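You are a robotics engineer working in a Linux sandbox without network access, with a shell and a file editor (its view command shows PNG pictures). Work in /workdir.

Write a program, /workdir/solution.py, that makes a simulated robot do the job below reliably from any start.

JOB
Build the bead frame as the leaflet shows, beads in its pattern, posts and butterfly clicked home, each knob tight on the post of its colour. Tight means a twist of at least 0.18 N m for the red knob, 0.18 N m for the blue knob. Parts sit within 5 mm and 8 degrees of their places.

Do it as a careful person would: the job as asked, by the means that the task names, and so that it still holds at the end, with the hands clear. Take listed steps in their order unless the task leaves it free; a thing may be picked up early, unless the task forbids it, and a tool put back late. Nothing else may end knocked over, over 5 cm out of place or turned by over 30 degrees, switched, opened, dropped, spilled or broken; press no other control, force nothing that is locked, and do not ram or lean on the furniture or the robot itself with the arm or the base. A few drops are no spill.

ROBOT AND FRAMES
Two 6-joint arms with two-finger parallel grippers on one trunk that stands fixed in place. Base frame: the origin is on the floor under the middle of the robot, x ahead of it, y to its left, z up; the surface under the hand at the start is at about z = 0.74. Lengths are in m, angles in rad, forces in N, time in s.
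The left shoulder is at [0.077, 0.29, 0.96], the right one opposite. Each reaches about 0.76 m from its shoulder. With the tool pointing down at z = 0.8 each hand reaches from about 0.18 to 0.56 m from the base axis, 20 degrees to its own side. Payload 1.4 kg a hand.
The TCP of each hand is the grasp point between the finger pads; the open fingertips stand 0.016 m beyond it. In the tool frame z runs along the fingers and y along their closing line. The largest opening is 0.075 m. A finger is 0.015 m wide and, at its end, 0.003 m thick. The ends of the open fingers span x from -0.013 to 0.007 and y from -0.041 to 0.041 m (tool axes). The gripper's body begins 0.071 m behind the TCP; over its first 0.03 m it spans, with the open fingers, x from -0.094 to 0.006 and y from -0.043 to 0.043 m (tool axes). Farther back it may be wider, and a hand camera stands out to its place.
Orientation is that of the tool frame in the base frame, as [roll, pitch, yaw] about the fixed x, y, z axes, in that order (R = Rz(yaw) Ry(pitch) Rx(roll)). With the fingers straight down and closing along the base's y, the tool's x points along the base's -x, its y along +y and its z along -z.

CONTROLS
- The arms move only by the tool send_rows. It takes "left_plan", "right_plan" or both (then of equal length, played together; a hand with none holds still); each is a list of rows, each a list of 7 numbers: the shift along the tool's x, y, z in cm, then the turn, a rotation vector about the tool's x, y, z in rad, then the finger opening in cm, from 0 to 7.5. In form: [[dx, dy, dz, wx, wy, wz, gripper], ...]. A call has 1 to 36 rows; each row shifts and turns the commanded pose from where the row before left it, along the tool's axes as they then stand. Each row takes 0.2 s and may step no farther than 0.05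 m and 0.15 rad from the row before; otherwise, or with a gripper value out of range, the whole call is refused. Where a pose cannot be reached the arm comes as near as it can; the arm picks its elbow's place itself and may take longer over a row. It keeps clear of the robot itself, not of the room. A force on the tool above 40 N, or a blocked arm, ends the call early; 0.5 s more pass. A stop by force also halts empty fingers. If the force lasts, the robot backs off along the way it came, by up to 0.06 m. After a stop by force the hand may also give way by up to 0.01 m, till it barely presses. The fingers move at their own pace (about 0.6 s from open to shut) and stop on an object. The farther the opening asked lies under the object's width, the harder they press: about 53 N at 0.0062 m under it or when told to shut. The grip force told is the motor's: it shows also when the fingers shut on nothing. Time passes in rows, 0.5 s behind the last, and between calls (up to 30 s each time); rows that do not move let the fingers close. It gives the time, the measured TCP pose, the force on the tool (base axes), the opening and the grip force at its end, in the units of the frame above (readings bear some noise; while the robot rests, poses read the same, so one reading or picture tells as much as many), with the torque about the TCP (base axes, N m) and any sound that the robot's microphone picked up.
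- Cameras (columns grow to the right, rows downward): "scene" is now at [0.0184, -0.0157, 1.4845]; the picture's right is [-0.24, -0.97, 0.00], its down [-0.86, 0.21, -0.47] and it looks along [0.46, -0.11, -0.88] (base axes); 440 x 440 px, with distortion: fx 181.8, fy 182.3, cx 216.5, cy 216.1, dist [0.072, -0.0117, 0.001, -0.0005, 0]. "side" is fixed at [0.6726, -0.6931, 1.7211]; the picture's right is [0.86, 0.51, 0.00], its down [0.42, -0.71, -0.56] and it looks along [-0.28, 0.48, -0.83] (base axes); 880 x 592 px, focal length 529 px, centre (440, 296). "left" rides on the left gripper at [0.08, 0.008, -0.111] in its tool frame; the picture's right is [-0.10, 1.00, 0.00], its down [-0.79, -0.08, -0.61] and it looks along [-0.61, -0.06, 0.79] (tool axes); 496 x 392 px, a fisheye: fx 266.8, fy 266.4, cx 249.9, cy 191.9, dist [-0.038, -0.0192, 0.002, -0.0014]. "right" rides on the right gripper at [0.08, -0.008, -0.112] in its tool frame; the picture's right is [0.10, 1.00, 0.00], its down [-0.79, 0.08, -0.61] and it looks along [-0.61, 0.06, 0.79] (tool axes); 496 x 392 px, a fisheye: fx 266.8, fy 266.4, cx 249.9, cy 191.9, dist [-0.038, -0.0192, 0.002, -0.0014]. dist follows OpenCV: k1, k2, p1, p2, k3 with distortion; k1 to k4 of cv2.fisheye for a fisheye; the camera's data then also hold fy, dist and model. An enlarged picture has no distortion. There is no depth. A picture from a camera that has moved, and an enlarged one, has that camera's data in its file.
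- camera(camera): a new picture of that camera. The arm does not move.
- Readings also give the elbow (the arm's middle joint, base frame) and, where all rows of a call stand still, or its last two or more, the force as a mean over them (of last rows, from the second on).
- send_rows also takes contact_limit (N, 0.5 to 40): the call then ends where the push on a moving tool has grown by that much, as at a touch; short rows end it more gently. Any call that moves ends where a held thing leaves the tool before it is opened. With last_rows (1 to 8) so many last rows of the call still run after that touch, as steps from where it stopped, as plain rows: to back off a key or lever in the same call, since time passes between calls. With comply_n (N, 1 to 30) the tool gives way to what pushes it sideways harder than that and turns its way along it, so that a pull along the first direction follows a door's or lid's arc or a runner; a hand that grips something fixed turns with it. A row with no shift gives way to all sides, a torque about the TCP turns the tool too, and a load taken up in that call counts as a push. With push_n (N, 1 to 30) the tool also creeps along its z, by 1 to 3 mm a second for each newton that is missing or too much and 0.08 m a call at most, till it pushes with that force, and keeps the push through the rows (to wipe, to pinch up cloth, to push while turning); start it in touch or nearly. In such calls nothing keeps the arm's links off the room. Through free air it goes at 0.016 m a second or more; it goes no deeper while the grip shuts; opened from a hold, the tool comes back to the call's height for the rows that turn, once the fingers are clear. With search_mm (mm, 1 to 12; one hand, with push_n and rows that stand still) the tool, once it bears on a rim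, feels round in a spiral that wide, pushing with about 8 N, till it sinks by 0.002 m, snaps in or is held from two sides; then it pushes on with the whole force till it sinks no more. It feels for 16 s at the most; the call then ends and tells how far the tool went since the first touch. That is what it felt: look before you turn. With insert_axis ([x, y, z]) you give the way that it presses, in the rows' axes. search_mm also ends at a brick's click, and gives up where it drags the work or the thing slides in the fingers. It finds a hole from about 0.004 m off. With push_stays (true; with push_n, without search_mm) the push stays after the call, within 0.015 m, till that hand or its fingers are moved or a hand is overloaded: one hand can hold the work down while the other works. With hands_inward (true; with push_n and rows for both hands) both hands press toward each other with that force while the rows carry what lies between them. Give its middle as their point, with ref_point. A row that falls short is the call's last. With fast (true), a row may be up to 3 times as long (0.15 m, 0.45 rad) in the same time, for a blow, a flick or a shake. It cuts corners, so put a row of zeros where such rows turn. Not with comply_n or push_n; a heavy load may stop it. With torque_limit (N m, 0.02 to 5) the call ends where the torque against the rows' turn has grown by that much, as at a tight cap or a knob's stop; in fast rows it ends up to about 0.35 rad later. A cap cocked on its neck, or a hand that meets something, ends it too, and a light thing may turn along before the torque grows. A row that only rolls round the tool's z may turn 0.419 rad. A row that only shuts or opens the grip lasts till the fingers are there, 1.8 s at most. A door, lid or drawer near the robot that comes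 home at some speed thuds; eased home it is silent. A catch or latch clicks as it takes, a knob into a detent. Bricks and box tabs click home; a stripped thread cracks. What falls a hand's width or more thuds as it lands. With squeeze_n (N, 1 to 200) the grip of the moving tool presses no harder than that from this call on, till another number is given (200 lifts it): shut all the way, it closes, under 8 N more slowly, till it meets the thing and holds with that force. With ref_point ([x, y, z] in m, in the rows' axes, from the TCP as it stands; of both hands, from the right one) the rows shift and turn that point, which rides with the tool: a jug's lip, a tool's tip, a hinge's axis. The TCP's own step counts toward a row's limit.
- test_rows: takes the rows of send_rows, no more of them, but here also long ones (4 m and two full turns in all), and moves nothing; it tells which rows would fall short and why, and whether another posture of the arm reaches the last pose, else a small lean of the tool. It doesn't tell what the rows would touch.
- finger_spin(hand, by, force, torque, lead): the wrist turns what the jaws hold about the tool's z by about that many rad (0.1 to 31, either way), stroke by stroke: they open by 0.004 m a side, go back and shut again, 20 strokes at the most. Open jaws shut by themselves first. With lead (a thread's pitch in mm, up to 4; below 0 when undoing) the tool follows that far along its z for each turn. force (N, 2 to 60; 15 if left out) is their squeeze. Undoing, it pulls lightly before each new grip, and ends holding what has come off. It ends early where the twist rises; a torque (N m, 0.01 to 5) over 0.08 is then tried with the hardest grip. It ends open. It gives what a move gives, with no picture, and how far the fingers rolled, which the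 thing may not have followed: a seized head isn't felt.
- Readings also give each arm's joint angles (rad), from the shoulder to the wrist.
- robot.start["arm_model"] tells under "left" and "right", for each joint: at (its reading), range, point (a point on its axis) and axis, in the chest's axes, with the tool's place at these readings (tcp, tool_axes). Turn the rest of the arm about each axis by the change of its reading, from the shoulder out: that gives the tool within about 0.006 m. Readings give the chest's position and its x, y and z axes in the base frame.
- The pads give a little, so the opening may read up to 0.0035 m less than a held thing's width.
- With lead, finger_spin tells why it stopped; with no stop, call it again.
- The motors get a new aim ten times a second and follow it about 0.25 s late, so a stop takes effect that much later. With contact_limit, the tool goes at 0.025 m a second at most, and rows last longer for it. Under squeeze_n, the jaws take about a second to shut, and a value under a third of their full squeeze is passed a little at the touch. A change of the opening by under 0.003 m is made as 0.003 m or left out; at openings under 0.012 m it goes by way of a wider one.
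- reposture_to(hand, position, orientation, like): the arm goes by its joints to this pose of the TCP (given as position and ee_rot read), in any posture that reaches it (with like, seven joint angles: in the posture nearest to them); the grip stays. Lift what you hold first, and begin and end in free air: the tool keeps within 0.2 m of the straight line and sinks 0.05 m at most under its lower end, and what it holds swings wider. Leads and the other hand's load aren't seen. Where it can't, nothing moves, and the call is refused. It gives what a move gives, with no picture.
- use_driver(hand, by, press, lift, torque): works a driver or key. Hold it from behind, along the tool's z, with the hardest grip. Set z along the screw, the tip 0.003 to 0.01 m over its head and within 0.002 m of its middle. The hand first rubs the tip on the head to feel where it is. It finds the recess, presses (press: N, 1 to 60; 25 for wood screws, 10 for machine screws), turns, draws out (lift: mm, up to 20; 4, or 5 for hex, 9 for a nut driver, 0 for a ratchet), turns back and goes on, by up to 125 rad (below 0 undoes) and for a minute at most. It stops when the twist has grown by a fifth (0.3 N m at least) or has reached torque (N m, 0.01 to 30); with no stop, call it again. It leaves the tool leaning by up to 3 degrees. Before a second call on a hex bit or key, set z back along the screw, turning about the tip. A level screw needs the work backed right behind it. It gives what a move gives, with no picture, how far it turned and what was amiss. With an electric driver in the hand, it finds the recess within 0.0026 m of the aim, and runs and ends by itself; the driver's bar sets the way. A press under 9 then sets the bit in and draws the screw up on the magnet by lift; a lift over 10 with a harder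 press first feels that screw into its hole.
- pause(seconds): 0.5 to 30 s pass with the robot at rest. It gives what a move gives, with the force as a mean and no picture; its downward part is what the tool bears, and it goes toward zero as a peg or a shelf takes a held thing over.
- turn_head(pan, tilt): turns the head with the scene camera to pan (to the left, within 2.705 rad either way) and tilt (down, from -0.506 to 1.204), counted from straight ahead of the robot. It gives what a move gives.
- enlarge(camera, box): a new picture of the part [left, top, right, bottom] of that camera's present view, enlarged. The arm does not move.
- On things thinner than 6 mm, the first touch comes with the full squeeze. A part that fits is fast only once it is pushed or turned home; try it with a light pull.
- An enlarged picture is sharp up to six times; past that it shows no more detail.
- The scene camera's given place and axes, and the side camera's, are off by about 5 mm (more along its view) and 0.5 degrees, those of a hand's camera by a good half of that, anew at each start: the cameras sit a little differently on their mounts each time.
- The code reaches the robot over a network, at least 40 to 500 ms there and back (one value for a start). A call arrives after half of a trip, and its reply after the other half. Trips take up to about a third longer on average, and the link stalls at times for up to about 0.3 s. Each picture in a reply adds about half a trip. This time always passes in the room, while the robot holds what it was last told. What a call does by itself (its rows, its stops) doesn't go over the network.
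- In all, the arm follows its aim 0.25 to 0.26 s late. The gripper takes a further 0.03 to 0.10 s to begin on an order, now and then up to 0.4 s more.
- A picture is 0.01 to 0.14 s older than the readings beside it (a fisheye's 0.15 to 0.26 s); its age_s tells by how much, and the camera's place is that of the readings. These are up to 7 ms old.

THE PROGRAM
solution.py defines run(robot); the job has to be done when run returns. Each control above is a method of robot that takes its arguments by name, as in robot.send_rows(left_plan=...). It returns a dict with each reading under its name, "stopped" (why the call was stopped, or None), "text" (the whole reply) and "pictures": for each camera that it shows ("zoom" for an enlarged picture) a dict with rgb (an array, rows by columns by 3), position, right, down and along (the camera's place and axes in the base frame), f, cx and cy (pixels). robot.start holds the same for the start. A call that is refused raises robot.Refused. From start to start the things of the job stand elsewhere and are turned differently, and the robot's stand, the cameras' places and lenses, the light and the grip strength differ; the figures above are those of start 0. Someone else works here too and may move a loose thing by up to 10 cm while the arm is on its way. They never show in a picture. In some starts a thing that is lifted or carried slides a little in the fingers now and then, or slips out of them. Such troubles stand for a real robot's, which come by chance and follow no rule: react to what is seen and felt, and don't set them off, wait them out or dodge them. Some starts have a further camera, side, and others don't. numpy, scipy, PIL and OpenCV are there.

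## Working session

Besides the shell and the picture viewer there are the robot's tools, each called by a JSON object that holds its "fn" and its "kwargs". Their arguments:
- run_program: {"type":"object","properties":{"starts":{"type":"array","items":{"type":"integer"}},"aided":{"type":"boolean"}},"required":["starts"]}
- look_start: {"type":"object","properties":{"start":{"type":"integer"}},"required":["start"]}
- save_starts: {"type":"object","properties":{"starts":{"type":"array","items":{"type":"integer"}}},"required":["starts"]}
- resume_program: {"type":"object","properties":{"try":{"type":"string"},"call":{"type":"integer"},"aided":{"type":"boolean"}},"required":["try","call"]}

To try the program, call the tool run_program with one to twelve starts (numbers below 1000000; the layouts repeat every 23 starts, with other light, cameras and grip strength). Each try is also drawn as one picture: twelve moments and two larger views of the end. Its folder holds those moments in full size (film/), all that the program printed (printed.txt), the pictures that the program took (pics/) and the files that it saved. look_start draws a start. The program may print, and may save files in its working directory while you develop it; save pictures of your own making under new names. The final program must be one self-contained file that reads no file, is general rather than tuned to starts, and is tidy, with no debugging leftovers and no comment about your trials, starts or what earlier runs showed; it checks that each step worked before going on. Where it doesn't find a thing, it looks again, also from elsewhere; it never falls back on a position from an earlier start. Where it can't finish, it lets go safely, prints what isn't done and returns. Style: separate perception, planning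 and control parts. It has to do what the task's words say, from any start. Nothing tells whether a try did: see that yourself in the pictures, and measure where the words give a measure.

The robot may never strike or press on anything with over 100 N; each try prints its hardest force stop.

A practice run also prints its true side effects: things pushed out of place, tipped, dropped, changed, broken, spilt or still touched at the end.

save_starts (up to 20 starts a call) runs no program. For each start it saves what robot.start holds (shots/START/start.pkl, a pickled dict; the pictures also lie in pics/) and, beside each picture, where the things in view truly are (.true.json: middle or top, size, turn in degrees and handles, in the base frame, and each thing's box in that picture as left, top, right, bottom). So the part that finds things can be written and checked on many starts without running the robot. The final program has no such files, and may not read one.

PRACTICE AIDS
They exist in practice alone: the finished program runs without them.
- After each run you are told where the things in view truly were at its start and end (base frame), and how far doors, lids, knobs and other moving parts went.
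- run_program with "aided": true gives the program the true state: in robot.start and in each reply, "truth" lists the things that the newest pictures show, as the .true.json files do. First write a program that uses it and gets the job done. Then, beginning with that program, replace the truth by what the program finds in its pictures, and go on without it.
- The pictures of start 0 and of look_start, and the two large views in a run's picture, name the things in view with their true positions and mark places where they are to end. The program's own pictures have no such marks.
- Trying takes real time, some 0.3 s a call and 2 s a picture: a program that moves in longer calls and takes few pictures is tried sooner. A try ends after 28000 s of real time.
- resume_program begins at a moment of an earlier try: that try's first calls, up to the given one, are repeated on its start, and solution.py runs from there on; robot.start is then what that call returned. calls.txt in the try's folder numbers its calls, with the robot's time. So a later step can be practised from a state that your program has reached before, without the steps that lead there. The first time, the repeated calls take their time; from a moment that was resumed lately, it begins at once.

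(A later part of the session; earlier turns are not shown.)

```bash
cd /workdir; cat src/a_geometry.py src/b_parts.py src/c_robot.py
```

```text
"""Builds the bead frame with a two-armed robot.

The file has these parts: geometry, the shapes of the parts, the model of the robot,
perception, planning, control, and the job itself.
"""
import functools
import itertools

import cv2
import numpy as np
from scipy.optimize import least_squares
from scipy.sparse.csgraph import dijkstra
from scipy.spatial import ConvexHull
from scipy.spatial.transform import Rotation

# ======================================================================================
# Geometry. A pose is a 4 x 4 matrix; lengths are in metres and angles in radians.
# ======================================================================================

TABLE = 0.74
X, Y, Z = np.eye(3)
DEG = np.pi / 180


def frame(position=(0, 0, 0), axes=np.eye(3)):
    pose = np.eye(4)
    pose[:3, :3] = axes
    pose[:3, 3] = position
    return pose


def shift(x=0.0, y=0.0, z=0.0):
    return frame((x, y, z))


def turn(vector):
    return frame(axes=cv2.Rodrigues(np.asarray(vector, float))[0])


def flat(x, y, yaw, z=TABLE):
    """An upright pose."""
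    return shift(x, y, z) @ turn(Z * yaw)


def inverse(pose):
    return frame(-pose[:3, :3].T @ pose[:3, 3], pose[:3, :3].T)


def apply(pose, points):
    return points @ np.swapaxes(pose[..., :3, :3], -1, -2) + (
        pose[:3, 3] if pose.ndim == 2 else pose[..., None, :3, 3])


def rotation_vector(axes):
    return Rotation.from_matrix(axes).as_rotvec()


def nudged(pose, step):
    """The pose shifted by step[:3] and turned about its origin by step[3:], in outer axes."""
    return frame(pose[:3, 3] + step[:3], turn(step[3:])[:3, :3] @ pose[:3, :3])


def difference(pose, origin):
    """The step that nudges origin to pose."""
    return np.r_[pose[:3, 3] - origin[:3, 3], rotation_vector(pose[:3, :3] @ origin[:3, :3].T)]


def gap(a, b):
    """The distance and the angle between two poses."""
    step = difference(a, b)
    return np.linalg.norm(step[:3]), np.linalg.norm(step[3:])


def between(a, b, count):
    """Evenly spaced poses after a, ending at b."""
    step = difference(b, a)
    return np.array([nudged(a, step * (i + 1) / count) for i in range(count)])


def unit(vector):
    return vector / np.linalg.norm(vector, axis=-1, keepdims=True)


def heading(pose):
    return np.arctan2(pose[1, 0], pose[0, 0])


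def lean(pose):
    return np.arccos(np.clip(pose[2, 2], -1, 1))


FACETS = unit(np.array([d for d in itertools.product((1, 0, -1), repeat=3) if d > (0, 0, 0)], float))


class Solid:
    """A convex body: exact corners for outlines, and 26 bounding planes for distances and rays."""

    def __init__(self, corners, colour=None):
        self.corners = np.asarray(corners, float)
        self.colour = colour
        reach = self.corners @ FACETS.T
        self.low, self.high = reach.min(0), reach.max(0)
        self.bounds = np.array(list(itertools.product(*zip(self.corners.min(0), self.corners.max(0)))))

    def distance(self, points):
        reach = points @ FACETS.T
        return np.maximum(reach - self.high, self.low - reach).max(-1)

    def hides(self, eye, points, grow):
        start, run = FACETS @ eye, (points - eye) @ FACETS.T + 1e-12
        a, b = (self.low - grow - start) / run, (self.high + grow - start) / run
        enter, leave = np.minimum(a, b).max(1), np.maximum(a, b).min(1)
        return (enter < leave) & (enter < 1) & (leave > 0)


def block(centre, size, colour=None, rounding=0.0):
    signs = np.array(list(itertools.product((-1, 1), repeat=3)))
    bulge = rounding * FACETS[(FACETS >= 0).all(1)] if rounding else np.zeros((1, 3))
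    return Solid(np.vstack([centre + s * (np.array(size) / 2 - rounding + bulge) for s in signs]), colour)


def turned(profile, colour=None, centre=(0, 0, 0), sides=40):
    """A body of revolution about z; the profile lists (radius, height)."""
    angles = np.arange(sides) * 2 * np.pi / sides
    rings = [np.c_[r * np.cos(angles), r * np.sin(angles), np.full(sides, z)] for r, z in profile]
    return Solid(np.vstack(rings) + centre, colour)


def skin(solids, spacing):
    """Points on the surface of the solids, about one for each cell of the given size."""
    points = [solid.corners for solid in solids]
    for solid in solids:
        for triangle in solid.corners[ConvexHull(solid.corners).simplices]:
            n = int(1.5 * np.linalg.norm(triangle - np.roll(triangle, 1, 0), axis=1).max() / spacing) + 1
            i, j = np.triu_indices(n + 1)
            points.append(np.c_[i, j - i, n - j] / n @ triangle)
    points = np.vstack(points)
    return points[np.unique(np.round(points / spacing), axis=0, return_index=True)[1]]
# ======================================================================================
# The parts. Each has its origin at the middle of its foot, z up, x along its length.
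# ======================================================================================

ROD_PLACES = (-0.064, 0.0, 0.064)       # along the base, from its red end
POST_PLACES = {"red": -0.135, "blue": 0.135}
BASE_TOP, BEAD_HEIGHT, ROD_LENGTH, ROD_DEPTH = 0.044, 0.035, 0.162, 0.023
TENON, POST_TOP, STUD_TOP, RAIL_HEIGHT, KNOB_HEIGHT, PEG = 0.022, 0.149, 0.189, 0.028, 0.021, 0.014
STAND_TOP = 0.030
STAND_DEPTH = {"rod": 0.024, "red post": TENON, "blue post": TENON, "butterfly": PEG}
BEAD_COLOURS = {"ball": "red", "cube": "yellow", "drum": "green"}


class Shape:
    """What is known about one kind of part.

    holes: (centre, outward axis, radius) of the dark openings.
    pinches: (point, closing axis, width, cost) of the ways to hold it.
    order: how many equal places it has in a full turn about z; two_ended: alike upside down.
    rests: the turns under which it lies still on the table.
    marks: flat dark openings whose outlines show in close-ups.
    """

    def __init__(self, solids, holes=(), pinches=(), order=1, two_ended=False, rests=((0, 0, 0),), marks=()):
        self.solids, self.holes, self.pinches, self.order = solids, holes, pinches, order
        self.details = solids + list(marks)
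        self.corners = np.vstack([solid.corners for solid in solids])
        self.centre = (self.corners.min(0) + self.corners.max(0)) / 2
        self.radius = np.linalg.norm(self.corners - self.centre, axis=1).max()
        self.skin = skin(solids, 0.008) if pinches else None
        flips = [np.eye(4)] + [shift(z=2 * self.centre[2]) @ turn(X * np.pi)] * two_ended
        self.twins = np.array([flip @ turn(Z * 2 * np.pi * i / order) for flip in flips for i in range(order)])
        self.rests = []
        for vector in rests:
            pose = turn(np.array(vector) * DEG) @ frame(-self.centre)
            self.rests.append(shift(z=-apply(pose, self.corners)[:, 2].min()) @ pose)


def across(count, height, width, cost=0.0):
    """Pinches through the z axis, evenly spread over a half turn."""
    return [(Z * height, np.array([np.cos(a), np.sin(a), 0]), width, cost) for a in np.arange(count) * np.pi / count]


def along_bar(places, height, width):
    return [(np.array([x, 0, height]), Y, width, 12 * abs(x)) for x in places]


def bead_shape(solid, width, order):
    bore = [(Z * BEAD_HEIGHT, Z, 0.0065), (Z * 0, -Z, 0.0065)]
    pinches = across(min(order // 2, 12), BEAD_HEIGHT / 2, width) + across(min(order // 2, 12), 0.025, width, 1.0)
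    pinches += [(np.array([0, 0, BEAD_HEIGHT / 2]), Z, BEAD_HEIGHT, 3.0)]
    return Shape([solid], bore, pinches, order, True, [(0, 0, 0), (0, 90, 0)])


def post_shape(colour):
    solids = [block(Z * (TENON + POST_TOP) / 2, (0.026, 0.026, POST_TOP - TENON), colour, 0.003),
              block(Z * TENON / 2, (0.018, 0.018, TENON)),
              turned([(0.004, POST_TOP), (0.004, STUD_TOP)], sides=12)]
    pinches = across(2, 0.136, 0.026) + across(2, 0.120, 0.026, 0.3) + across(2, 0.095, 0.026, 0.6)
    return Shape(solids, (), pinches, 4, rests=[(0, 90, 0)])


def knob_shape(colour):
    heights = (0.0076, KNOB_HEIGHT)
    angles = np.linspace(-13, 13, 5) * DEG
    lobe = (0.0166 + 0.0011 * np.cos(8 * angles)) * np.exp(1j * angles)
    lobes = [Solid([(p.real, p.imag, z) for p in np.r_[lobe, -lobe] * 1j ** (i / 2) for z in heights], colour)
             for i in range(4)]
    solids = [turned([(0.0158, z) for z in heights], colour)] + lobes + [turned([(0.009, 0), (0.009, 0.0076)], sides=12)]
    return Shape(solids, [(Z * 0, -Z, 0.004)], across(12, 0.015, 0.034), 8, rests=[(0, 0, 0), (180, 0, 0), (0, 90, 0)])


def butterfly_shape():
    def wing(middle, long, short, slope, side):
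        angles = np.arange(20) * np.pi / 10
        rim = middle + (long * np.cos(angles) + 1j * short * np.sin(angles)) * np.exp(1j * slope * DEG)
        return Solid([(side * p.real, y, PEG + p.imag) for p in rim for y in (-0.0054, 0.0054)], "purple")

    ovals = [(0.0193 + 0.0373j, 0.0148, 0.0104, 43), (0.0136 + 0.0149j, 0.0131, 0.0112, -52)]
    solids = [wing(*oval, side) for oval in ovals for side in (-1, 1)]
    solids += [block(Z * (PEG + 0.0195), (0.010, 0.015, 0.039), None, 0.003), block(Z * PEG / 2, (0.014, 0.008, PEG))]
    pinches = [(Z * (PEG + 0.028), Y, 0.015, 0.0), (Z * (PEG + 0.040), X, 0.064, 1.0)]
    return Shape(solids, (), pinches, 2, rests=[(90, 0, 0)])


def make_shapes():
    ball = [(np.sqrt(0.0215 ** 2 - z * z), z + BEAD_HEIGHT / 2) for z in 0.0215 * np.sin(np.linspace(-0.951, 0.951, 13))]
    drum = [(0.019, 0), (0.021, 0.002), (0.021, 0.033), (0.019, BEAD_HEIGHT)]
    rod = [(0.004, 0), (0.005, 0.001), (0.005, ROD_LENGTH - 0.001), (0.004, ROD_LENGTH)]
    feet = [block((x, 0, 0.006), (0.048, 0.15, 0.012), colour, 0.0035) for colour, x in POST_PLACES.items()]
    rail_holes = [(np.array([x, 0, RAIL_HEIGHT]), Z, 0.004) for x in (-0.135, 0, 0.135)]
    rail_marks = [turned([(0.0045, RAIL_HEIGHT)], "dark", X * x, 20) for x in POST_PLACES.values()]
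    rail_marks += [block(Z * RAIL_HEIGHT, (0.0145, 0.0085, 0), "dark")]
    shapes = {
        "base": Shape([block(Z * 0.028, (0.34, 0.05, 0.032), "wood", 0.002)] + feet,
                      pinches=along_bar((0, -0.03, 0.03, -0.06, 0.06), 0.033, 0.05)),
        "stand": Shape([block(Z * STAND_TOP / 2, (0.21, 0.06, STAND_TOP), "wood")],
                       pinches=along_bar((0, -0.03, 0.03), 0.021, 0.06), order=2),
        "rail": Shape([block(Z * RAIL_HEIGHT / 2, (0.316, 0.04, RAIL_HEIGHT), "wood")], rail_holes,
                      along_bar((0, -0.03, 0.03, -0.06, 0.06), 0.019, 0.04), 2,
                      rests=[(0, 0, 0), (90, 0, 0), (180, 0, 0)], marks=rail_marks),
        "rod": Shape([turned(rod, "wood", sides=24)], (),
                     [pinch for z, cost in ((0.112, 0), (0.081, 0.3), (0.05, 0)) for pinch in across(12, z, 0.010, cost)],
                     24, True, [(0, 90, 0)]),
        "ball": bead_shape(turned(ball, "red"), 0.043, 24),
        "drum": bead_shape(turned(drum, "green"), 0.042, 24),
        "cube": bead_shape(block(Z * BEAD_HEIGHT / 2, (BEAD_HEIGHT,) * 3, "yellow", 0.003), BEAD_HEIGHT, 4),
        "butterfly": butterfly_shape(),
    }
    for colour in POST_PLACES:
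        shapes[colour + " post"] = post_shape(colour)
        shapes[colour + " knob"] = knob_shape(colour)
    return shapes


SHAPES = make_shapes()
KIT = {"base": 1, "rail": 1, "stand": 2, "red post": 1, "blue post": 1, "butterfly": 1, "rod": 3,
       "cube": 3, "drum": 3, "ball": 3, "red knob": 1, "blue knob": 1}

SHEET = (0.420, 0.297)                   # the leaflet leans back on a prop; x points into it
SHEET_POSE = shift(z=0.005) @ turn(Y * 30 * DEG)
SHAPES["leaflet"] = Shape([Solid([(x, y * SHEET[0] / 2, z) for x, z in ((0, 0), (0, 0.005), (0.149, 0.263), (0.19, 0))
                                  for y in (-1, 1)])])


class Thing:
    """A part on the table, in a hand, or built in (then seat is its pose on the base)."""

    def __init__(self, kind, pose):
        self.kind, self.shape, self.pose, self.seat = kind, SHAPES[kind], pose, None
        self.merit, self.failed_grasps = 1.0, []

    @property
    def centre(self):
        return apply(self.pose, self.shape.centre)

    def bodies(self):
        return [(self.pose, solid) for solid in self.shape.solids]


def bodies_of(things):
    return [body for thing in things for body in thing.bodies()]
# ======================================================================================
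# The model of the robot.
# ======================================================================================

SIDES = {"left": -1, "right": 1}
DOWN = np.diag([-1.0, 1.0, -1.0])
UPPER_ARM, FOREARM, WRIST_DROP = 0.264, np.array([0.245, 0, 0.06]), 0.074
WRIST_TO_TCP = np.array([0.044, 0, 0.1663])
JOINT_RANGE = np.array([[-1.7, 1.7], [-0.6, 2.059], [0.30, 2.6], [-1.536, 1.536], [0.035, 3.107], [-2.059, 2.059]])
PARKED = np.array([-1.6, -0.1, 1.75, 1.4, 1.57, 0.0])
WAITING = np.array([-0.35, -0.05, 1.7, 1.2, 1.57, 0.0])
HEAD = (-0.15, 1.0)                      # pan and tilt that show the whole table
HOME = np.array([0.0, 0.26, 1.64, 1.24, 1.57, 0.0])
WIDEST = 0.075
CAMERA_PLACE = np.array([0.08, 0, -0.111])


def shoulder(hand):
    return np.array([0.06, -0.3 * SIDES[hand], 0.96])


def spins(axis, angles):
    """Rotation matrices about the x, y or z axis (0, 1, 2) for an array of angles."""
    i, j = (axis + 1) % 3, (axis + 2) % 3
    axes = np.zeros(np.shape(angles) + (3, 3))
    axes[..., axis, axis] = 1
    axes[..., i, i] = axes[..., j, j] = np.cos(angles)
    axes[..., j, i] = np.sin(angles)
    axes[..., i, j] = -np.sin(angles)
    return axes


def forward(hand, joints):
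    """Tool poses for joint angles, and the places of the shoulder, elbow, forearm's end, wrist and wrist motor."""
    side, q = SIDES[hand], np.moveaxis(np.asarray(joints, float), -1, 0)
    plane = spins(2, side * q[0])
    root = shoulder(hand) + 0.02 * plane[..., 0]
    elbow = root + UPPER_ARM * (plane @ spins(1, q[1]))[..., 2]
    end = elbow + plane @ spins(1, q[1] + q[2] - np.pi / 2) @ FOREARM
    link = plane @ spins(1, q[1] + q[2] + q[3] - np.pi)
    wrist = end - WRIST_DROP * link[..., 2]
    tool = np.zeros(q.shape[1:] + (4, 4))
    tool[..., :3, :3] = link @ spins(0, side * (np.pi / 2 - q[4])) @ spins(2, -side * q[5]) @ DOWN
    tool[..., :3, 3] = wrist + tool[..., :3, :3] @ WRIST_TO_TCP
    tool[..., 3, 3] = 1
    return tool, (root, elbow, end, wrist, wrist + 0.065 * link[..., 0])


def solve_joints(hand, tools):
    """Joint angles for tool poses; out of reach, the elbow comes out straight and so out of range."""
    side = SIDES[hand]
    wrist = tools[..., :3, 3] - tools[..., :3, :3] @ WRIST_TO_TCP - shoulder(hand)
    azimuth = np.arctan2(wrist[..., 1], wrist[..., 0])
    m = spins(2, -azimuth) @ tools[..., :3, :3] @ DOWN
    pitch = np.arctan2(m[..., 0, 2], m[..., 2, 2])
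    roll = -np.arcsin(np.clip(m[..., 1, 2], -1, 1))
    yaw = np.arctan2(m[..., 1, 0], m[..., 1, 1])
    out = np.hypot(wrist[..., 0], wrist[..., 1]) - 0.02 + WRIST_DROP * np.sin(pitch)
    up = wrist[..., 2] + WRIST_DROP * np.cos(pitch)
    length = np.linalg.norm(FOREARM)
    bend = np.arccos(np.clip((out ** 2 + up ** 2 - UPPER_ARM ** 2 - length ** 2) / (2 * UPPER_ARM * length), -1, 1))
    lift = np.arctan2(out, up) - np.arctan2(length * np.sin(bend), UPPER_ARM + length * np.cos(bend))
    elbow = bend + np.arctan2(FOREARM[2], FOREARM[0])
    return np.stack([side * azimuth, lift, elbow, pitch + np.pi - lift - elbow, np.pi / 2 - side * roll, -side * yaw], -1)


def gravity_torques(hand, joints):
    """Rough torques of the arm's own weight about the three pitch joints, which bend under them."""
    tool, (root, elbow, end, wrist, _) = forward(hand, joints)
    outward = spins(2, SIDES[hand] * np.asarray(joints)[..., 0])[..., 0]
    masses = [(1.2, (root + elbow) / 2), (1.0, (elbow + end) / 2), (0.45, (end + wrist) / 2),
              (1.05, wrist + 0.05 * tool[..., :3, 2])]
    return np.stack([sum(9.81 * mass * ((place - pivot) * outward).sum(-1) for mass, place in masses[i:])
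                     for i, pivot in enumerate((root, elbow, end))], -1)


class ArmModel:
    """The true arm, and how it differs from its readings.

    The errors are the joints' offsets and bending, the camera's mount, and the shift and tilt of the
    arm's root. The shift counts from the place that makes the readings right in the home posture.
    """

    EXPECTED = np.r_[np.zeros(6), 0.0015, 0.0025, 0.006, np.zeros(11)]
    DOUBT = np.r_[0.01, 0.015, 0.015, 0.045, 0.03, 0.045, 0.001, 0.0015, 0.003,
                  [0.0025] * 3, [0.004] * 3, [0.002] * 3, 0.01, 0.01]

    def __init__(self, hand, mount):
        self.hand, self.given_mount = hand, mount
        self.set_errors(self.EXPECTED)

    def set_errors(self, errors):
        self.errors, self.mount = errors, nudged(self.given_mount, errors[9:15])
        tilt = frame(shoulder(self.hand)) @ turn(np.r_[errors[18:], 0]) @ frame(-shoulder(self.hand))
        drift = tilt @ forward(self.hand, self.true_joints(HOME))[0] - forward(self.hand, HOME)[0]
        self.root = frame(errors[15:18] - drift[:3, 3]) @ tilt

    def true_joints(self, read):
        joints = read + self.errors[:6]
        joints[..., 1:4] += self.errors[6:9] * gravity_torques(self.hand, read)
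        return joints

    def reading(self, joints):
        """The tool poses that are read in these true postures."""
        guess = joints - self.errors[:6]
        return forward(self.hand, guess + joints - self.true_joints(guess))[0]

    def tool(self, joints):
        return self.root @ forward(self.hand, joints)[0]

    def solve(self, tools):
        return solve_joints(self.hand, inverse(self.root) @ tools)

    def slack(self, joints):
        """How far the nearest joint is from the end of its range, truly or by its reading."""
        low, high = JOINT_RANGE.T + (np.maximum(self.errors[:6], 0), np.minimum(self.errors[:6], 0))
        return np.minimum(joints - low, high - joints).min(-1)

    def reach(self, points):
        """The level distance of points from the shoulder."""
        return np.linalg.norm(np.asarray(points)[..., :2] - apply(self.root, shoulder(self.hand))[:2], axis=-1)


FINGER = [(0.006, 0.016, 0.003), (-0.008, 0.016, 0.003), (0.006, -0.008, 0.006), (-0.028, -0.008, 0.006),
          (0.006, -0.035, 0.017), (-0.050, -0.035, 0.017), (0.006, -0.052, 0.029), (-0.075, -0.052, 0.029),
          (0.006, -0.066, 0.029), (-0.094, -0.066, 0.029), (-0.094, -0.060, 0.029)]      # x, z, thickness
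PALM = [block((-0.044, 0, -0.076), (0.100, 0.090, 0.028)),
        turned([(0.031, -0.17), (0.031, -0.09)], centre=(-0.044, 0, 0), sides=12)]


def gripper_solids(opening):
    """The fingers, the palm and the motor in the tool frame."""
    fingers = []
    for side in (-1, 1):
        for part in (FINGER[:4], FINGER[2:]):
            fingers.append(Solid([(x, side * (opening / 2 + y), z) for x, z, thickness in part for y in (0, thickness)]))
    return fingers + PALM


def camera_solids(hand):
    """The hand's camera and its bracket in the tool frame."""
    y = -0.008 * SIDES[hand]
    return [block((0.03, y / 2, -0.115), (0.09, 0.014, 0.010)), block((0.086, y, -0.116), (0.028, 0.024, 0.028))]


def arm_bodies(model, joints, opening):
    """The links and the gripper of an arm in this posture."""
    points = apply(model.root, np.array(forward(model.hand, joints)[1]))
    bodies = [(model.tool(joints), solid) for solid in gripper_solids(opening) + camera_solids(model.hand)]
        axis, length = unit(b - a), np.linalg.norm(b - a)
        side = unit(np.cross(axis, (1, 2, 3)))
        bodies.append((frame(a, np.c_[side, np.cross(axis, side), axis]), turned([(0.05, -0.04), (0.05, length + 0.04)], sides=8)))
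    return bodies


def trunk_bodies(hand):
    """The platform, the head's pole and this arm's own root."""
    solids = [block((0.03, 0, 0.86), (0.24, 0.85, 0.07)), block((-0.02, 0, 1.2), (0.08, 0.08, 0.7)),
              block(shoulder(hand), (0.10, 0.10, 0.14))]
    return [(np.eye(4), solid) for solid in solids]
```

```bash
cd /workdir; cat src/g_control.py src/h_workshop.py
```

```text
# ======================================================================================
# Control: the arms and the cameras.
# ======================================================================================

class Trouble(Exception):
    """A step went wrong in a way that a new look may mend."""


def read_pose(reply, hand):
    return frame(reply[hand + "_position"], Rotation.from_euler("xyz", reply[hand + "_ee_rot"]).as_matrix())


class Arm:
    """One arm. Its methods take true poses; the commands are given in terms of the readings."""

    def __init__(self, robot, hand):
        self.robot, self.hand, self.load = robot, hand, None
        self.note(robot.start)
        self.model = ArmModel(hand, inverse(self.reading) @ given_pose(robot.start["pictures"][hand]))
        self.command, self.trim = self.reading, np.zeros(6)
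        self.opening, self.snaps = WIDEST, 0

    def note(self, reply):
        self.reading, self.width = read_pose(reply, self.hand), reply[self.hand + "_width"]
        if self.load:
            self.load.thing.pose = self.pose @ self.load.pose

    @property
    def joints(self):
        return self.model.true_joints(solve_joints(self.hand, self.reading))

    @property
    def pose(self):
        return self.model.tool(self.joints)

    @property
    def parked(self):
        return np.abs(self.joints - PARKED).max() < 0.15

    @property
    def downward(self):
        """The direction in the readings that truly leads straight down."""
        high, low = self.model.reading(self.model.solve(np.array([self.pose, raised(self.pose, -0.005)])))
        return unit(low[:3, 3] - high[:3, 3])

    def rows_to(self, commands):
        rows = []
        for command in commands:
            step = inverse(self.command) @ command
            rows.append([float(v) for v in (*step[:3, 3] * 100, *rotation_vector(step[:3, :3]), self.opening * 100)])
            self.command = command
        return rows

    def finish(self, reply, options):
        """Takes in a reply; where the robot went its own way, later rows start from where it is."""
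        self.note(reply)
        self.snaps += "snap" in reply["text"]
        if "push_n" in options:
            self.command = frame(self.downward * (self.command[2, 3] - self.reading[2, 3])) @ self.command
            self.trim[2] = 0
        if reply["stopped"] or "search_mm" in options or gap(self.reading, self.command)[0] > 0.04:
            self.command, self.trim = self.reading, np.zeros(6)
        if self.load and self.opening == 0 and self.width < self.load.width - 0.008:
            raise Trouble(f"the {self.load.thing.kind} has slipped out of the {self.hand} hand")

    def send(self, commands, **options):
        for first in range(0, len(commands), 36):
            reply = self.robot.send_rows(**{self.hand + "_plan": self.rows_to(commands[first:first + 36])}, **options)
            self.finish(reply, options)
            if reply["stopped"]:
                break
        return reply

    def commands_along(self, route):
        """A command for each row of a move through postures, slowing down at each of them."""
        commands = []
        for a, b in zip(route, route[1:]):
            fine = np.linspace(0, 1, 40)
            tools = forward(self.hand, a + (b - a) * fine[:, None])[0]
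            turns = np.linalg.norm(rotation_vector(np.swapaxes(tools[:-1, :3, :3], 1, 2) @ tools[1:, :3, :3]), axis=1)
            rows = np.maximum(np.linalg.norm(np.diff(tools[:, :3, 3], axis=0), axis=1) / 0.04, turns / 0.125)
            rows = np.r_[0, np.cumsum(np.maximum(rows, np.abs(b - a).max() / 39 / 0.2))] + 1e-9 * fine
            count = int(rows[-1] + 2.2)
            speeds = np.minimum(1, np.minimum(np.arange(count), np.arange(count)[::-1]) * 0.5 + 0.4)
            shares = np.interp(np.cumsum(speeds) / speeds.sum() * rows[-1], rows, fine)
            commands += list(self.model.reading(a + (b - a) * shares[:, None]))
        return commands

    def follow(self, route):
        self.command, self.trim = self.reading, np.zeros(6)
        reply = self.send(self.commands_along(route))
        if reply["stopped"] or gap(self.pose, self.model.tool(route[-1]))[0] > 0.04:
            raise Trouble(f"the {self.hand} arm was held up on its way")

    def glide(self, *poses, step=0.014, swing=0.08, **options):
        """Moves in straight lines through the poses."""
        commands, last = [], self.command
        for pose in poses:
            joints = self.model.solve(pose)
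            if self.model.slack(joints) < 0:
                raise Trouble(f"a pose is out of the {self.hand} arm's reach")
            command = nudged(self.model.reading(joints), self.trim)
            distance, angle = gap(command, last)
            commands += list(between(last, command, int(max(distance / step, angle / swing)) + 1))
            last = command
        return self.send(commands, **options)

    def creep(self, *poses):
        """Moves through poses one call at a time, making up for friction and load from what the readings show."""
        for pose in poses:
            self.glide(pose)
            limit = np.repeat((0.03, 0.08), 3)
            miss = difference(pose, self.pose)
            self.trim = np.clip(self.trim + miss * np.where(np.abs(miss) > 0.1 * limit, 0.9, 0.6), -limit, limit)

    def fingers(self, opening):
        self.opening = opening
        return self.send([self.command])

    def press(self, force, search=None, rows=5):
        """Pushes straight down with this force, feeling round for a hole if search (mm) is given."""
        options = {"search_mm": search} if search else {}
        axis = [float(v) for v in self.downward @ self.command[:3, :3]]
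        return self.send([self.command] * rows, push_n=force, insert_axis=axis, **options)


class Load:
    """A thing in a hand: its pose in the tool frame, and its width between the pads."""

    def __init__(self, thing, pose, width):
        self.thing, self.pose, self.width = thing, pose, width


class Cameras:
    def __init__(self, robot, arms):
        self.robot, self.arms = robot, arms
        self.lenses = {name: robot.start["pictures"][name] for name in GREY_PATCH}
        self.gains = {name: white_balance(name, picture) for name, picture in self.lenses.items()}
        self.calibration = Calibration({hand: arm.model for hand, arm in arms.items()})
        self.head = given_pose(self.lenses["scene"])

    def turn_head(self, pan, tilt):
        self.robot.turn_head(pan=pan, tilt=tilt)
        self.head = given_pose(self.robot.camera(camera="scene")["pictures"]["scene"])

    def pose(self, name):
        reading = self.head if name == "scene" else solve_joints(name, self.arms[name].reading)
        return self.calibration.camera_pose(name, reading)

    def blinds(self, name):
        """The robot's own bodies that may hide things from this camera."""
        if name in self.arms:
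            return [(self.arms[name].pose, solid) for solid in gripper_solids(self.arms[name].width)]
        return [body for arm in self.arms.values() if not arm.parked for body in arm_bodies(arm.model, arm.joints, arm.width)]

    def close_ups(self, name, bodies, others, most=4):
        """Sharp views that together show most of the visible outline of the bodies."""
        lens, arm, blinds = self.lenses[name], self.arms.get(name), self.blinds(name)
        points = outline(View(np.zeros((520, 520, 3)), 200, (260, 260), self.pose(name), blinds), bodies, others + blinds)[0]
        pixels = lens_pixels(lens, apply(inverse(self.pose(name)), points))
        left = ((pixels > 5) & (pixels < np.array(lens["rgb"].shape[1::-1]) - 5)).all(1)
        tiles, views = np.abs(pixels[:, None] - pixels).max(2) < (75 if arm else 40), []
        while len(views) < most and left.sum() > 8 and (tiles & left).sum(1).max() > 8:
            tile = tiles[np.argmax((tiles & left).sum(1))] & left
            views.append(self.look(name, points[tile], 0.006))
            left &= ~tile
        return views

    def look(self, name, points, pad=0.0):
        """An enlarged view of the points, with pad metres to spare around them."""
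        lens, local = self.lenses[name], apply(inverse(self.pose(name)), points)
        size = np.array(lens["rgb"].shape[1::-1])
        pixels = np.clip(lens_pixels(lens, local), 0, size)
        half = np.ptp(pixels, axis=0).max() / 2 + pad * lens["f"] / np.linalg.norm(local, axis=1).mean()
        half = int(np.clip(half, size.max() / 12 + 1, size.min() / 2))
        middle = np.clip((pixels.min(0) + pixels.max(0)) / 2, half, size - half).astype(int)
        for _ in range(3):
            picture = self.robot.enlarge(camera=name, box=[int(v) for v in (*middle - half, *middle + half)])["pictures"]["zoom"]
            reading = given_pose(picture)
            if name == "scene":
                break
            arm = self.arms[name]
            before, arm.reading = arm.reading, reading @ inverse(arm.model.given_mount)
            reading = solve_joints(name, arm.reading)
            if gap(before, arm.reading)[0] < 0.0005:
                break
        view = View(picture["rgb"] * self.gains[name], picture["f"], (picture["cx"] - 0.5, picture["cy"] - 0.5),
                    self.calibration.camera_pose(name, reading), self.blinds(name))
        view.reading = reading
        return view
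# ======================================================================================
# The workshop: the looks and moves that every step is made of.
# ======================================================================================

def box_corners(low, high):
    return np.array(list(itertools.product(*zip(low, high))), float)


def corners_of(thing):
    return apply(thing.pose, np.vstack([solid.bounds for solid in thing.shape.solids]))


def nearest_twin(thing, pose):
    """The turn that leaves the thing looking the same and brings it nearest to the pose."""
    twins = thing.shape.twins
    if thing.shape.order > 4:
        twins = twins[::thing.shape.order]
        rest = inverse(thing.pose)[None] @ pose
        twins = np.array([twin @ turn(Z * heading(inverse(twin) @ rest[0])) for twin in twins])
    return min(twins, key=lambda twin: gap(thing.pose @ twin, pose)[1])


class Workshop:
    """Knows what is where on the table, and handles single things."""

    def __init__(self, robot):
        self.robot = robot
        self.arms = {hand: Arm(robot, hand) for hand in SIDES}
        self.models = {hand: arm.model for hand, arm in self.arms.items()}
        self.cameras = Cameras(robot, self.arms)
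        self.things, self.table, self.base, self.pattern = [], None, None, None
        self.margin = 0.035

    def others(self, *things):
        return [thing for thing in self.things if thing not in things]

    def loose(self, kind):
        return [thing for thing in self.things if thing.kind == kind and thing.seat is None]

    def room(self, arm):
        if arm.load:
            return Room(arm.model, self.others(arm.load.thing), arm.width, (arm.load.thing, arm.load.pose), self.margin)
        return Room(arm.model, self.things, max(arm.width, arm.opening), None, self.margin)

    # ---- moving ----

    def go(self, arm, joints):
        route = self.room(arm).path(arm.joints, joints)
        if route is None:
            raise Trouble(f"there is no clear way for the {arm.hand} arm")
        arm.follow(route)

    def travel(self, arm, joints):
        """Moves one arm through the open, with the other out of its way."""
        for other in self.arms.values():
            if other is not arm:
                self.park(other)
        self.go(arm, joints)

    def park(self, arm):
        """Takes the arm out of the head's view; a load stays over the table."""
        if arm.load:
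            self.go(arm, WAITING)
        elif not arm.parked:
            self.go(arm, PARKED)

    def back_away(self, arm, least=0.01):
        way = self.room(arm).way_out(arm.pose, least)
        if way is not None:
            arm.glide(way)

    # ---- looking ----

    def view_from_above(self):
        for arm in self.arms.values():
            self.park(arm)
        tiles = [box_corners((x, y, TABLE), (x + 0.42, y + 0.42, TABLE)) for x in (0.1, 0.5) for y in (-1.0, -0.6, -0.2, 0.2)]
        return top_view([self.cameras.look("scene", tile, 0.01) for tile in tiles])

    def read_leaflet(self):
        tiles = [box_corners((0.6, y, TABLE), (0.8, y + 0.6, TABLE + 0.3)) for y in (-0.75, -0.2)]
        axes = LOOKING_DOWN @ turn(X * 50 * DEG)[:3, :3]
        pose, _ = find_leaflet(stitch([self.cameras.look("scene", tile) for tile in tiles], axes, 600, (450, 220), (850, 420)))
        halves = [apply(pose @ SHEET_POSE, box_corners((0, y, 0), (0, y + SHEET[0] / 2, SHEET[1]))) for y in (-SHEET[0] / 2, 0)]
        views = [self.cameras.look("scene", half, 0.02) for half in halves]
        return read_pattern(stitch(views, axes, 1000, (750, 350), (1400, 700)), pose)

    def survey(self):
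        """Reads the leaflet, and finds the table and what lies on it."""
        for arm in self.arms.values():
            if not arm.parked:
                arm.follow(np.array([arm.joints, np.r_[arm.joints[0], PARKED[1:]], PARKED]))
        for pan, tilt in ((0.0, 0.85), (0.25, 0.7), (-0.3, 0.7), HEAD):
            self.cameras.turn_head(pan, tilt)
            self.pattern, pose = self.read_leaflet()
            if self.pattern:
                break
        self.cameras.turn_head(*HEAD)
        top = self.view_from_above()
        self.table = find_table(top)
        self.things = find_kit(top, [Thing("leaflet", flat(*pose[:2, 3], heading(pose)))], self.table)
        if not self.pattern or not self.loose("base"):
            raise Trouble("the leaflet's pattern or the base is not to be made out")
        self.base = self.loose("base")[0]

    def look_again(self):
        """Finds the frame anew, and the loose things that have left their places."""
        top = self.view_from_above()
        held = [arm.load.thing for arm in self.arms.values() if arm.load]
        built = [thing for thing in self.things if thing.seat is not None]
        kept = [thing for thing in self.others(self.base, *built)
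                if thing.kind == "leaflet" or thing in held or still_there(top, thing, self.others(thing))]
        if self.base not in held:
            pose = find_frame(top, self.frame_solids(built), self.base.pose, bodies_of(kept))
            if pose is None:
                raise Trouble("the frame is not to be found")
            self.set_base(flat(*pose[:2, 3], heading(pose)))
        self.things = find_kit(top, kept + [self.base] + built, self.table, fallen=True)

    def calibrate(self, count):
        """Shows the base to all cameras, to learn how the arms and the cameras truly stand."""
        base, calibration = self.base, self.cameras.calibration
        calibration.new_place(base.pose)
        others = bodies_of(self.others(base))
        for arm in self.arms.values():
            self.park(arm)
        view = self.cameras.look("scene", corners_of(base), 0.02)
        fit = fit_outline([view], base.shape.solids, base.pose, spread(base.pose, [0.01] * 3, [0.03] * 3), others)
        if fit.support < 0.4:
            raise Trouble("the base is not where it was seen")
        calibration.add("scene", view, fit)
        for arm in self.arms.values():
            todo = lookouts(self.room(arm), apply(base.pose, base.shape.skin[::25]), self.others(base), count)
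            while todo:
                joints = todo.pop(int(np.argmin([np.abs(joints - arm.joints).max() for joints in todo])))
                if self.room(arm).path(arm.joints, joints) is None:
                    continue
                self.travel(arm, joints)
                view = self.cameras.look(arm.hand, corners_of(base), 0.04)
                doubt = spread(base.pose, [0.012] * 3, [0.05] * 3, pivot=view.eye)
                start = rough_match(view, base.shape.solids, base.pose, doubt, others)
                fit = fit_outline([view], base.shape.solids, base.pose, doubt, others, 16.0, start)
                if fit.support > 0.5:
                    calibration.add(arm.hand, view, fit)
                    base.pose = calibration.solve()

    def measure(self, name, solids, pose, others, doubts, turns=(0,)):
        """Fits solids to a new view, within the first of the doubts that will do, and then to close-ups if it is coarse."""
        corners = apply(pose, np.vstack([solid.bounds for solid in solids]))
        view, best = self.cameras.look(name, corners, 0.014), None
        for doubt in doubts:
            fit = locate(view, solids, pose, doubt, others, turns)
            if best is None or fit.support > best[0].support + 0.1:
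                best = fit, doubt
            if best[0].support > 0.75:
                break
        fit, doubt = best
        if fit.support < 0.5 or fit.seen < 15:
            return None
        if view.focal < 1.8 * self.cameras.lenses[name]["f"]:
            return self.refine(name, solids, pose, others, doubt, fit.pose, fit.pose)
        return fit.pose

    def refine(self, name, solids, pose, others, doubt, start, otherwise=None):
        views = self.cameras.close_ups(name, [(start, solid) for solid in solids], others)
        fit = views and fit_outline(views, solids, pose, doubt, others, 8.0, start)
        return fit.pose if fit and fit.support > 0.55 else otherwise

    def examine(self, name, thing, *doubts):
        """The thing's pose in a new view of the place where it should be, or None."""
        turns = np.array([0, 1, -1]) * 15 * DEG if "knob" in thing.kind else (0,)
        pose = self.measure(name, thing.shape.details, thing.pose, bodies_of(self.others(thing)), doubts, turns)
        return None if pose is None else pose @ nearest_twin(Thing(thing.kind, pose), thing.pose)

    def find_again(self, arm, thing):
        """Measures a resting thing with the hand's camera; false if it is not seen about where it was."""
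        tilt = 0.05 if thing.kind in STAND_DEPTH else 0.01
        pose = self.examine(arm.hand, thing, spread(thing.pose, (0.003, 0.003, 0.002), (0.006, 0.006, 0.06), pivot=thing.centre),
                            spread(thing.pose, (0.007, 0.007, 0.003), (tilt, tilt, 0.2), pivot=thing.centre))
        if pose is not None:
            thing.pose = pose
        return pose is not None

    def viewpoints(self, arm, thing, count=2):
        """Pauses where the arm is, and then at further places from which its camera sees the thing."""
        if not arm.parked:
            yield
        points = apply(thing.pose, thing.shape.skin[::len(thing.shape.skin) // 40 + 1])
        for joints in lookouts(self.room(arm), points, self.others(thing), count, 0.3):
            if self.room(arm).path(arm.joints, joints) is not None:
                self.travel(arm, joints)
                yield

    def check_load(self, arm):
        """Measures how the load sits between the fingers."""
        load, tool = arm.load, arm.pose
        pose = self.examine(arm.hand, load.thing, *(
            spread(load.thing.pose, (slide, 0.001, 0.7 * slide), (0.008, 8 * slide, 0.008), tool[:3, :3], tool[:3, 3])
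            for slide in (0.002, 0.006, 0.015)))
        if pose is not None:
            load.thing.pose, load.pose = pose, inverse(arm.pose) @ pose
        return pose is not None

    def watch_load(self, arm):
        """Measures with the head's camera where a long load is, at the height that the arm gives it."""
        load = arm.load
        pose = self.examine("scene", load.thing, spread(load.thing.pose, (0.003, 0.003, 0.0005), (0.003, 0.003, 0.02)))
        if pose is not None:
            load.thing.pose, load.pose = pose, inverse(arm.pose) @ pose
        return pose is not None

    def set_base(self, pose):
        self.base.pose = pose
        for thing in self.things:
            if thing.seat is not None:
                thing.pose = pose @ thing.seat

    def frame_solids(self, parts):
        return self.base.shape.solids + [Solid(apply(thing.seat, solid.corners), solid.colour)
                                         for thing in parts for solid in thing.shape.details]

    def check_frame(self, name, just_seen=False):
        """Measures the base, with the posts and the rail if they are on it."""
        firm = [thing for thing in self.things if thing.seat is not None and thing.kind.endswith(("post", "rail"))]
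        solids = self.frame_solids(firm)
        others, level = bodies_of(self.others(self.base, *firm)), flat(*self.base.pose[:2, 3], heading(self.base.pose))
        doubt = spread(level, (0.004, 0.004, 0.002), (0.006, 0.006, 0.015))
        pose = self.refine(name, solids, level, others, doubt, self.base.pose) if just_seen else None
        if pose is None:
            pose = self.measure(name, solids, level, others, [doubt])
        if pose is not None:
            self.set_base(pose)
        return pose is not None

    # ---- handling ----

    def take(self, plan):
        """Comes up to the thing, looking twice whether it is still there, and lifts it."""
        arm, thing, seen = self.arms[plan.hand], plan.thing, plan.thing.centre
        arm.fingers(opening_for(plan.width))
        room, tool = self.room(arm), thing.pose @ plan.grasp
        stops = [inverse(tool) @ stop for least in (0.065, 0.03) if (stop := room.way_out(tool, least)) is not None]
        if not stops:
            raise Trouble(f"there is no way in to the {thing.kind}")
        self.travel(arm, arm.model.solve(tool @ stops[0]))
        found = self.find_again(arm, thing)
        if found and len(stops) > 1 and np.linalg.norm(thing.centre - seen) < 0.012:
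            arm.creep(thing.pose @ plan.grasp @ stops[1])
            found = self.find_again(arm, thing)
        if not found or np.linalg.norm(thing.centre - seen) > 0.012:
            thing.failed_grasps.append(plan.grasp)
            raise Trouble(f"the {thing.kind} is not where it was seen")
        tool = thing.pose @ plan.grasp
        arm.creep(*between(tool @ stops[-1], tool, 4))
        arm.fingers(0)
        if abs(arm.width + 0.0015 - plan.width) > 0.005:
            thing.failed_grasps.append(plan.grasp)
            raise Trouble(f"the {arm.hand} hand has missed the {thing.kind}")
        arm.load = Load(thing, inverse(tool) @ thing.pose, plan.width)
        lifted = raised(tool, lift_height(thing))
        arm.glide(lifted, step=0.01)
        if gap(arm.pose, lifted)[0] > 0.008:
            arm.creep(lifted, lifted)
        return arm

    def let_go(self, arm):
        """Opens the fingers a little and backs away."""
        load, arm.load = arm.load, None
        arm.fingers(opening_for(load.width, 0.005))
        self.back_away(arm, 0.03)
        return load.thing

    def put_down(self, arm, pose):
        self.travel(arm, arm.model.solve(raised(pose, 0.028) @ inverse(arm.load.pose)))
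        self.check_load(arm)
        tool = pose @ inverse(arm.load.pose)
        arm.creep(raised(tool, 0.016), raised(tool, 0.008))
        arm.glide(raised(tool, -0.002), step=0.005)
        thing = self.let_go(arm)
        thing.pose = pose
        if not any(self.find_again(arm, thing) for _ in self.viewpoints(arm, thing, 1)):
            raise Trouble(f"the {thing.kind} has not stayed where it was put")

    def recover(self):
        """Gets the hands clear after a mishap, and looks at the table anew."""
        for arm in self.arms.values():
            if arm.load and arm.width < arm.load.width - 0.008:
                self.things.remove(arm.load.thing)
                arm.load = None
            if not arm.parked:
                if not arm.load and arm.opening == 0:
                    arm.fingers(opening_for(arm.width, 0.006))
                self.back_away(arm, 0.0)
        self.look_again()
```

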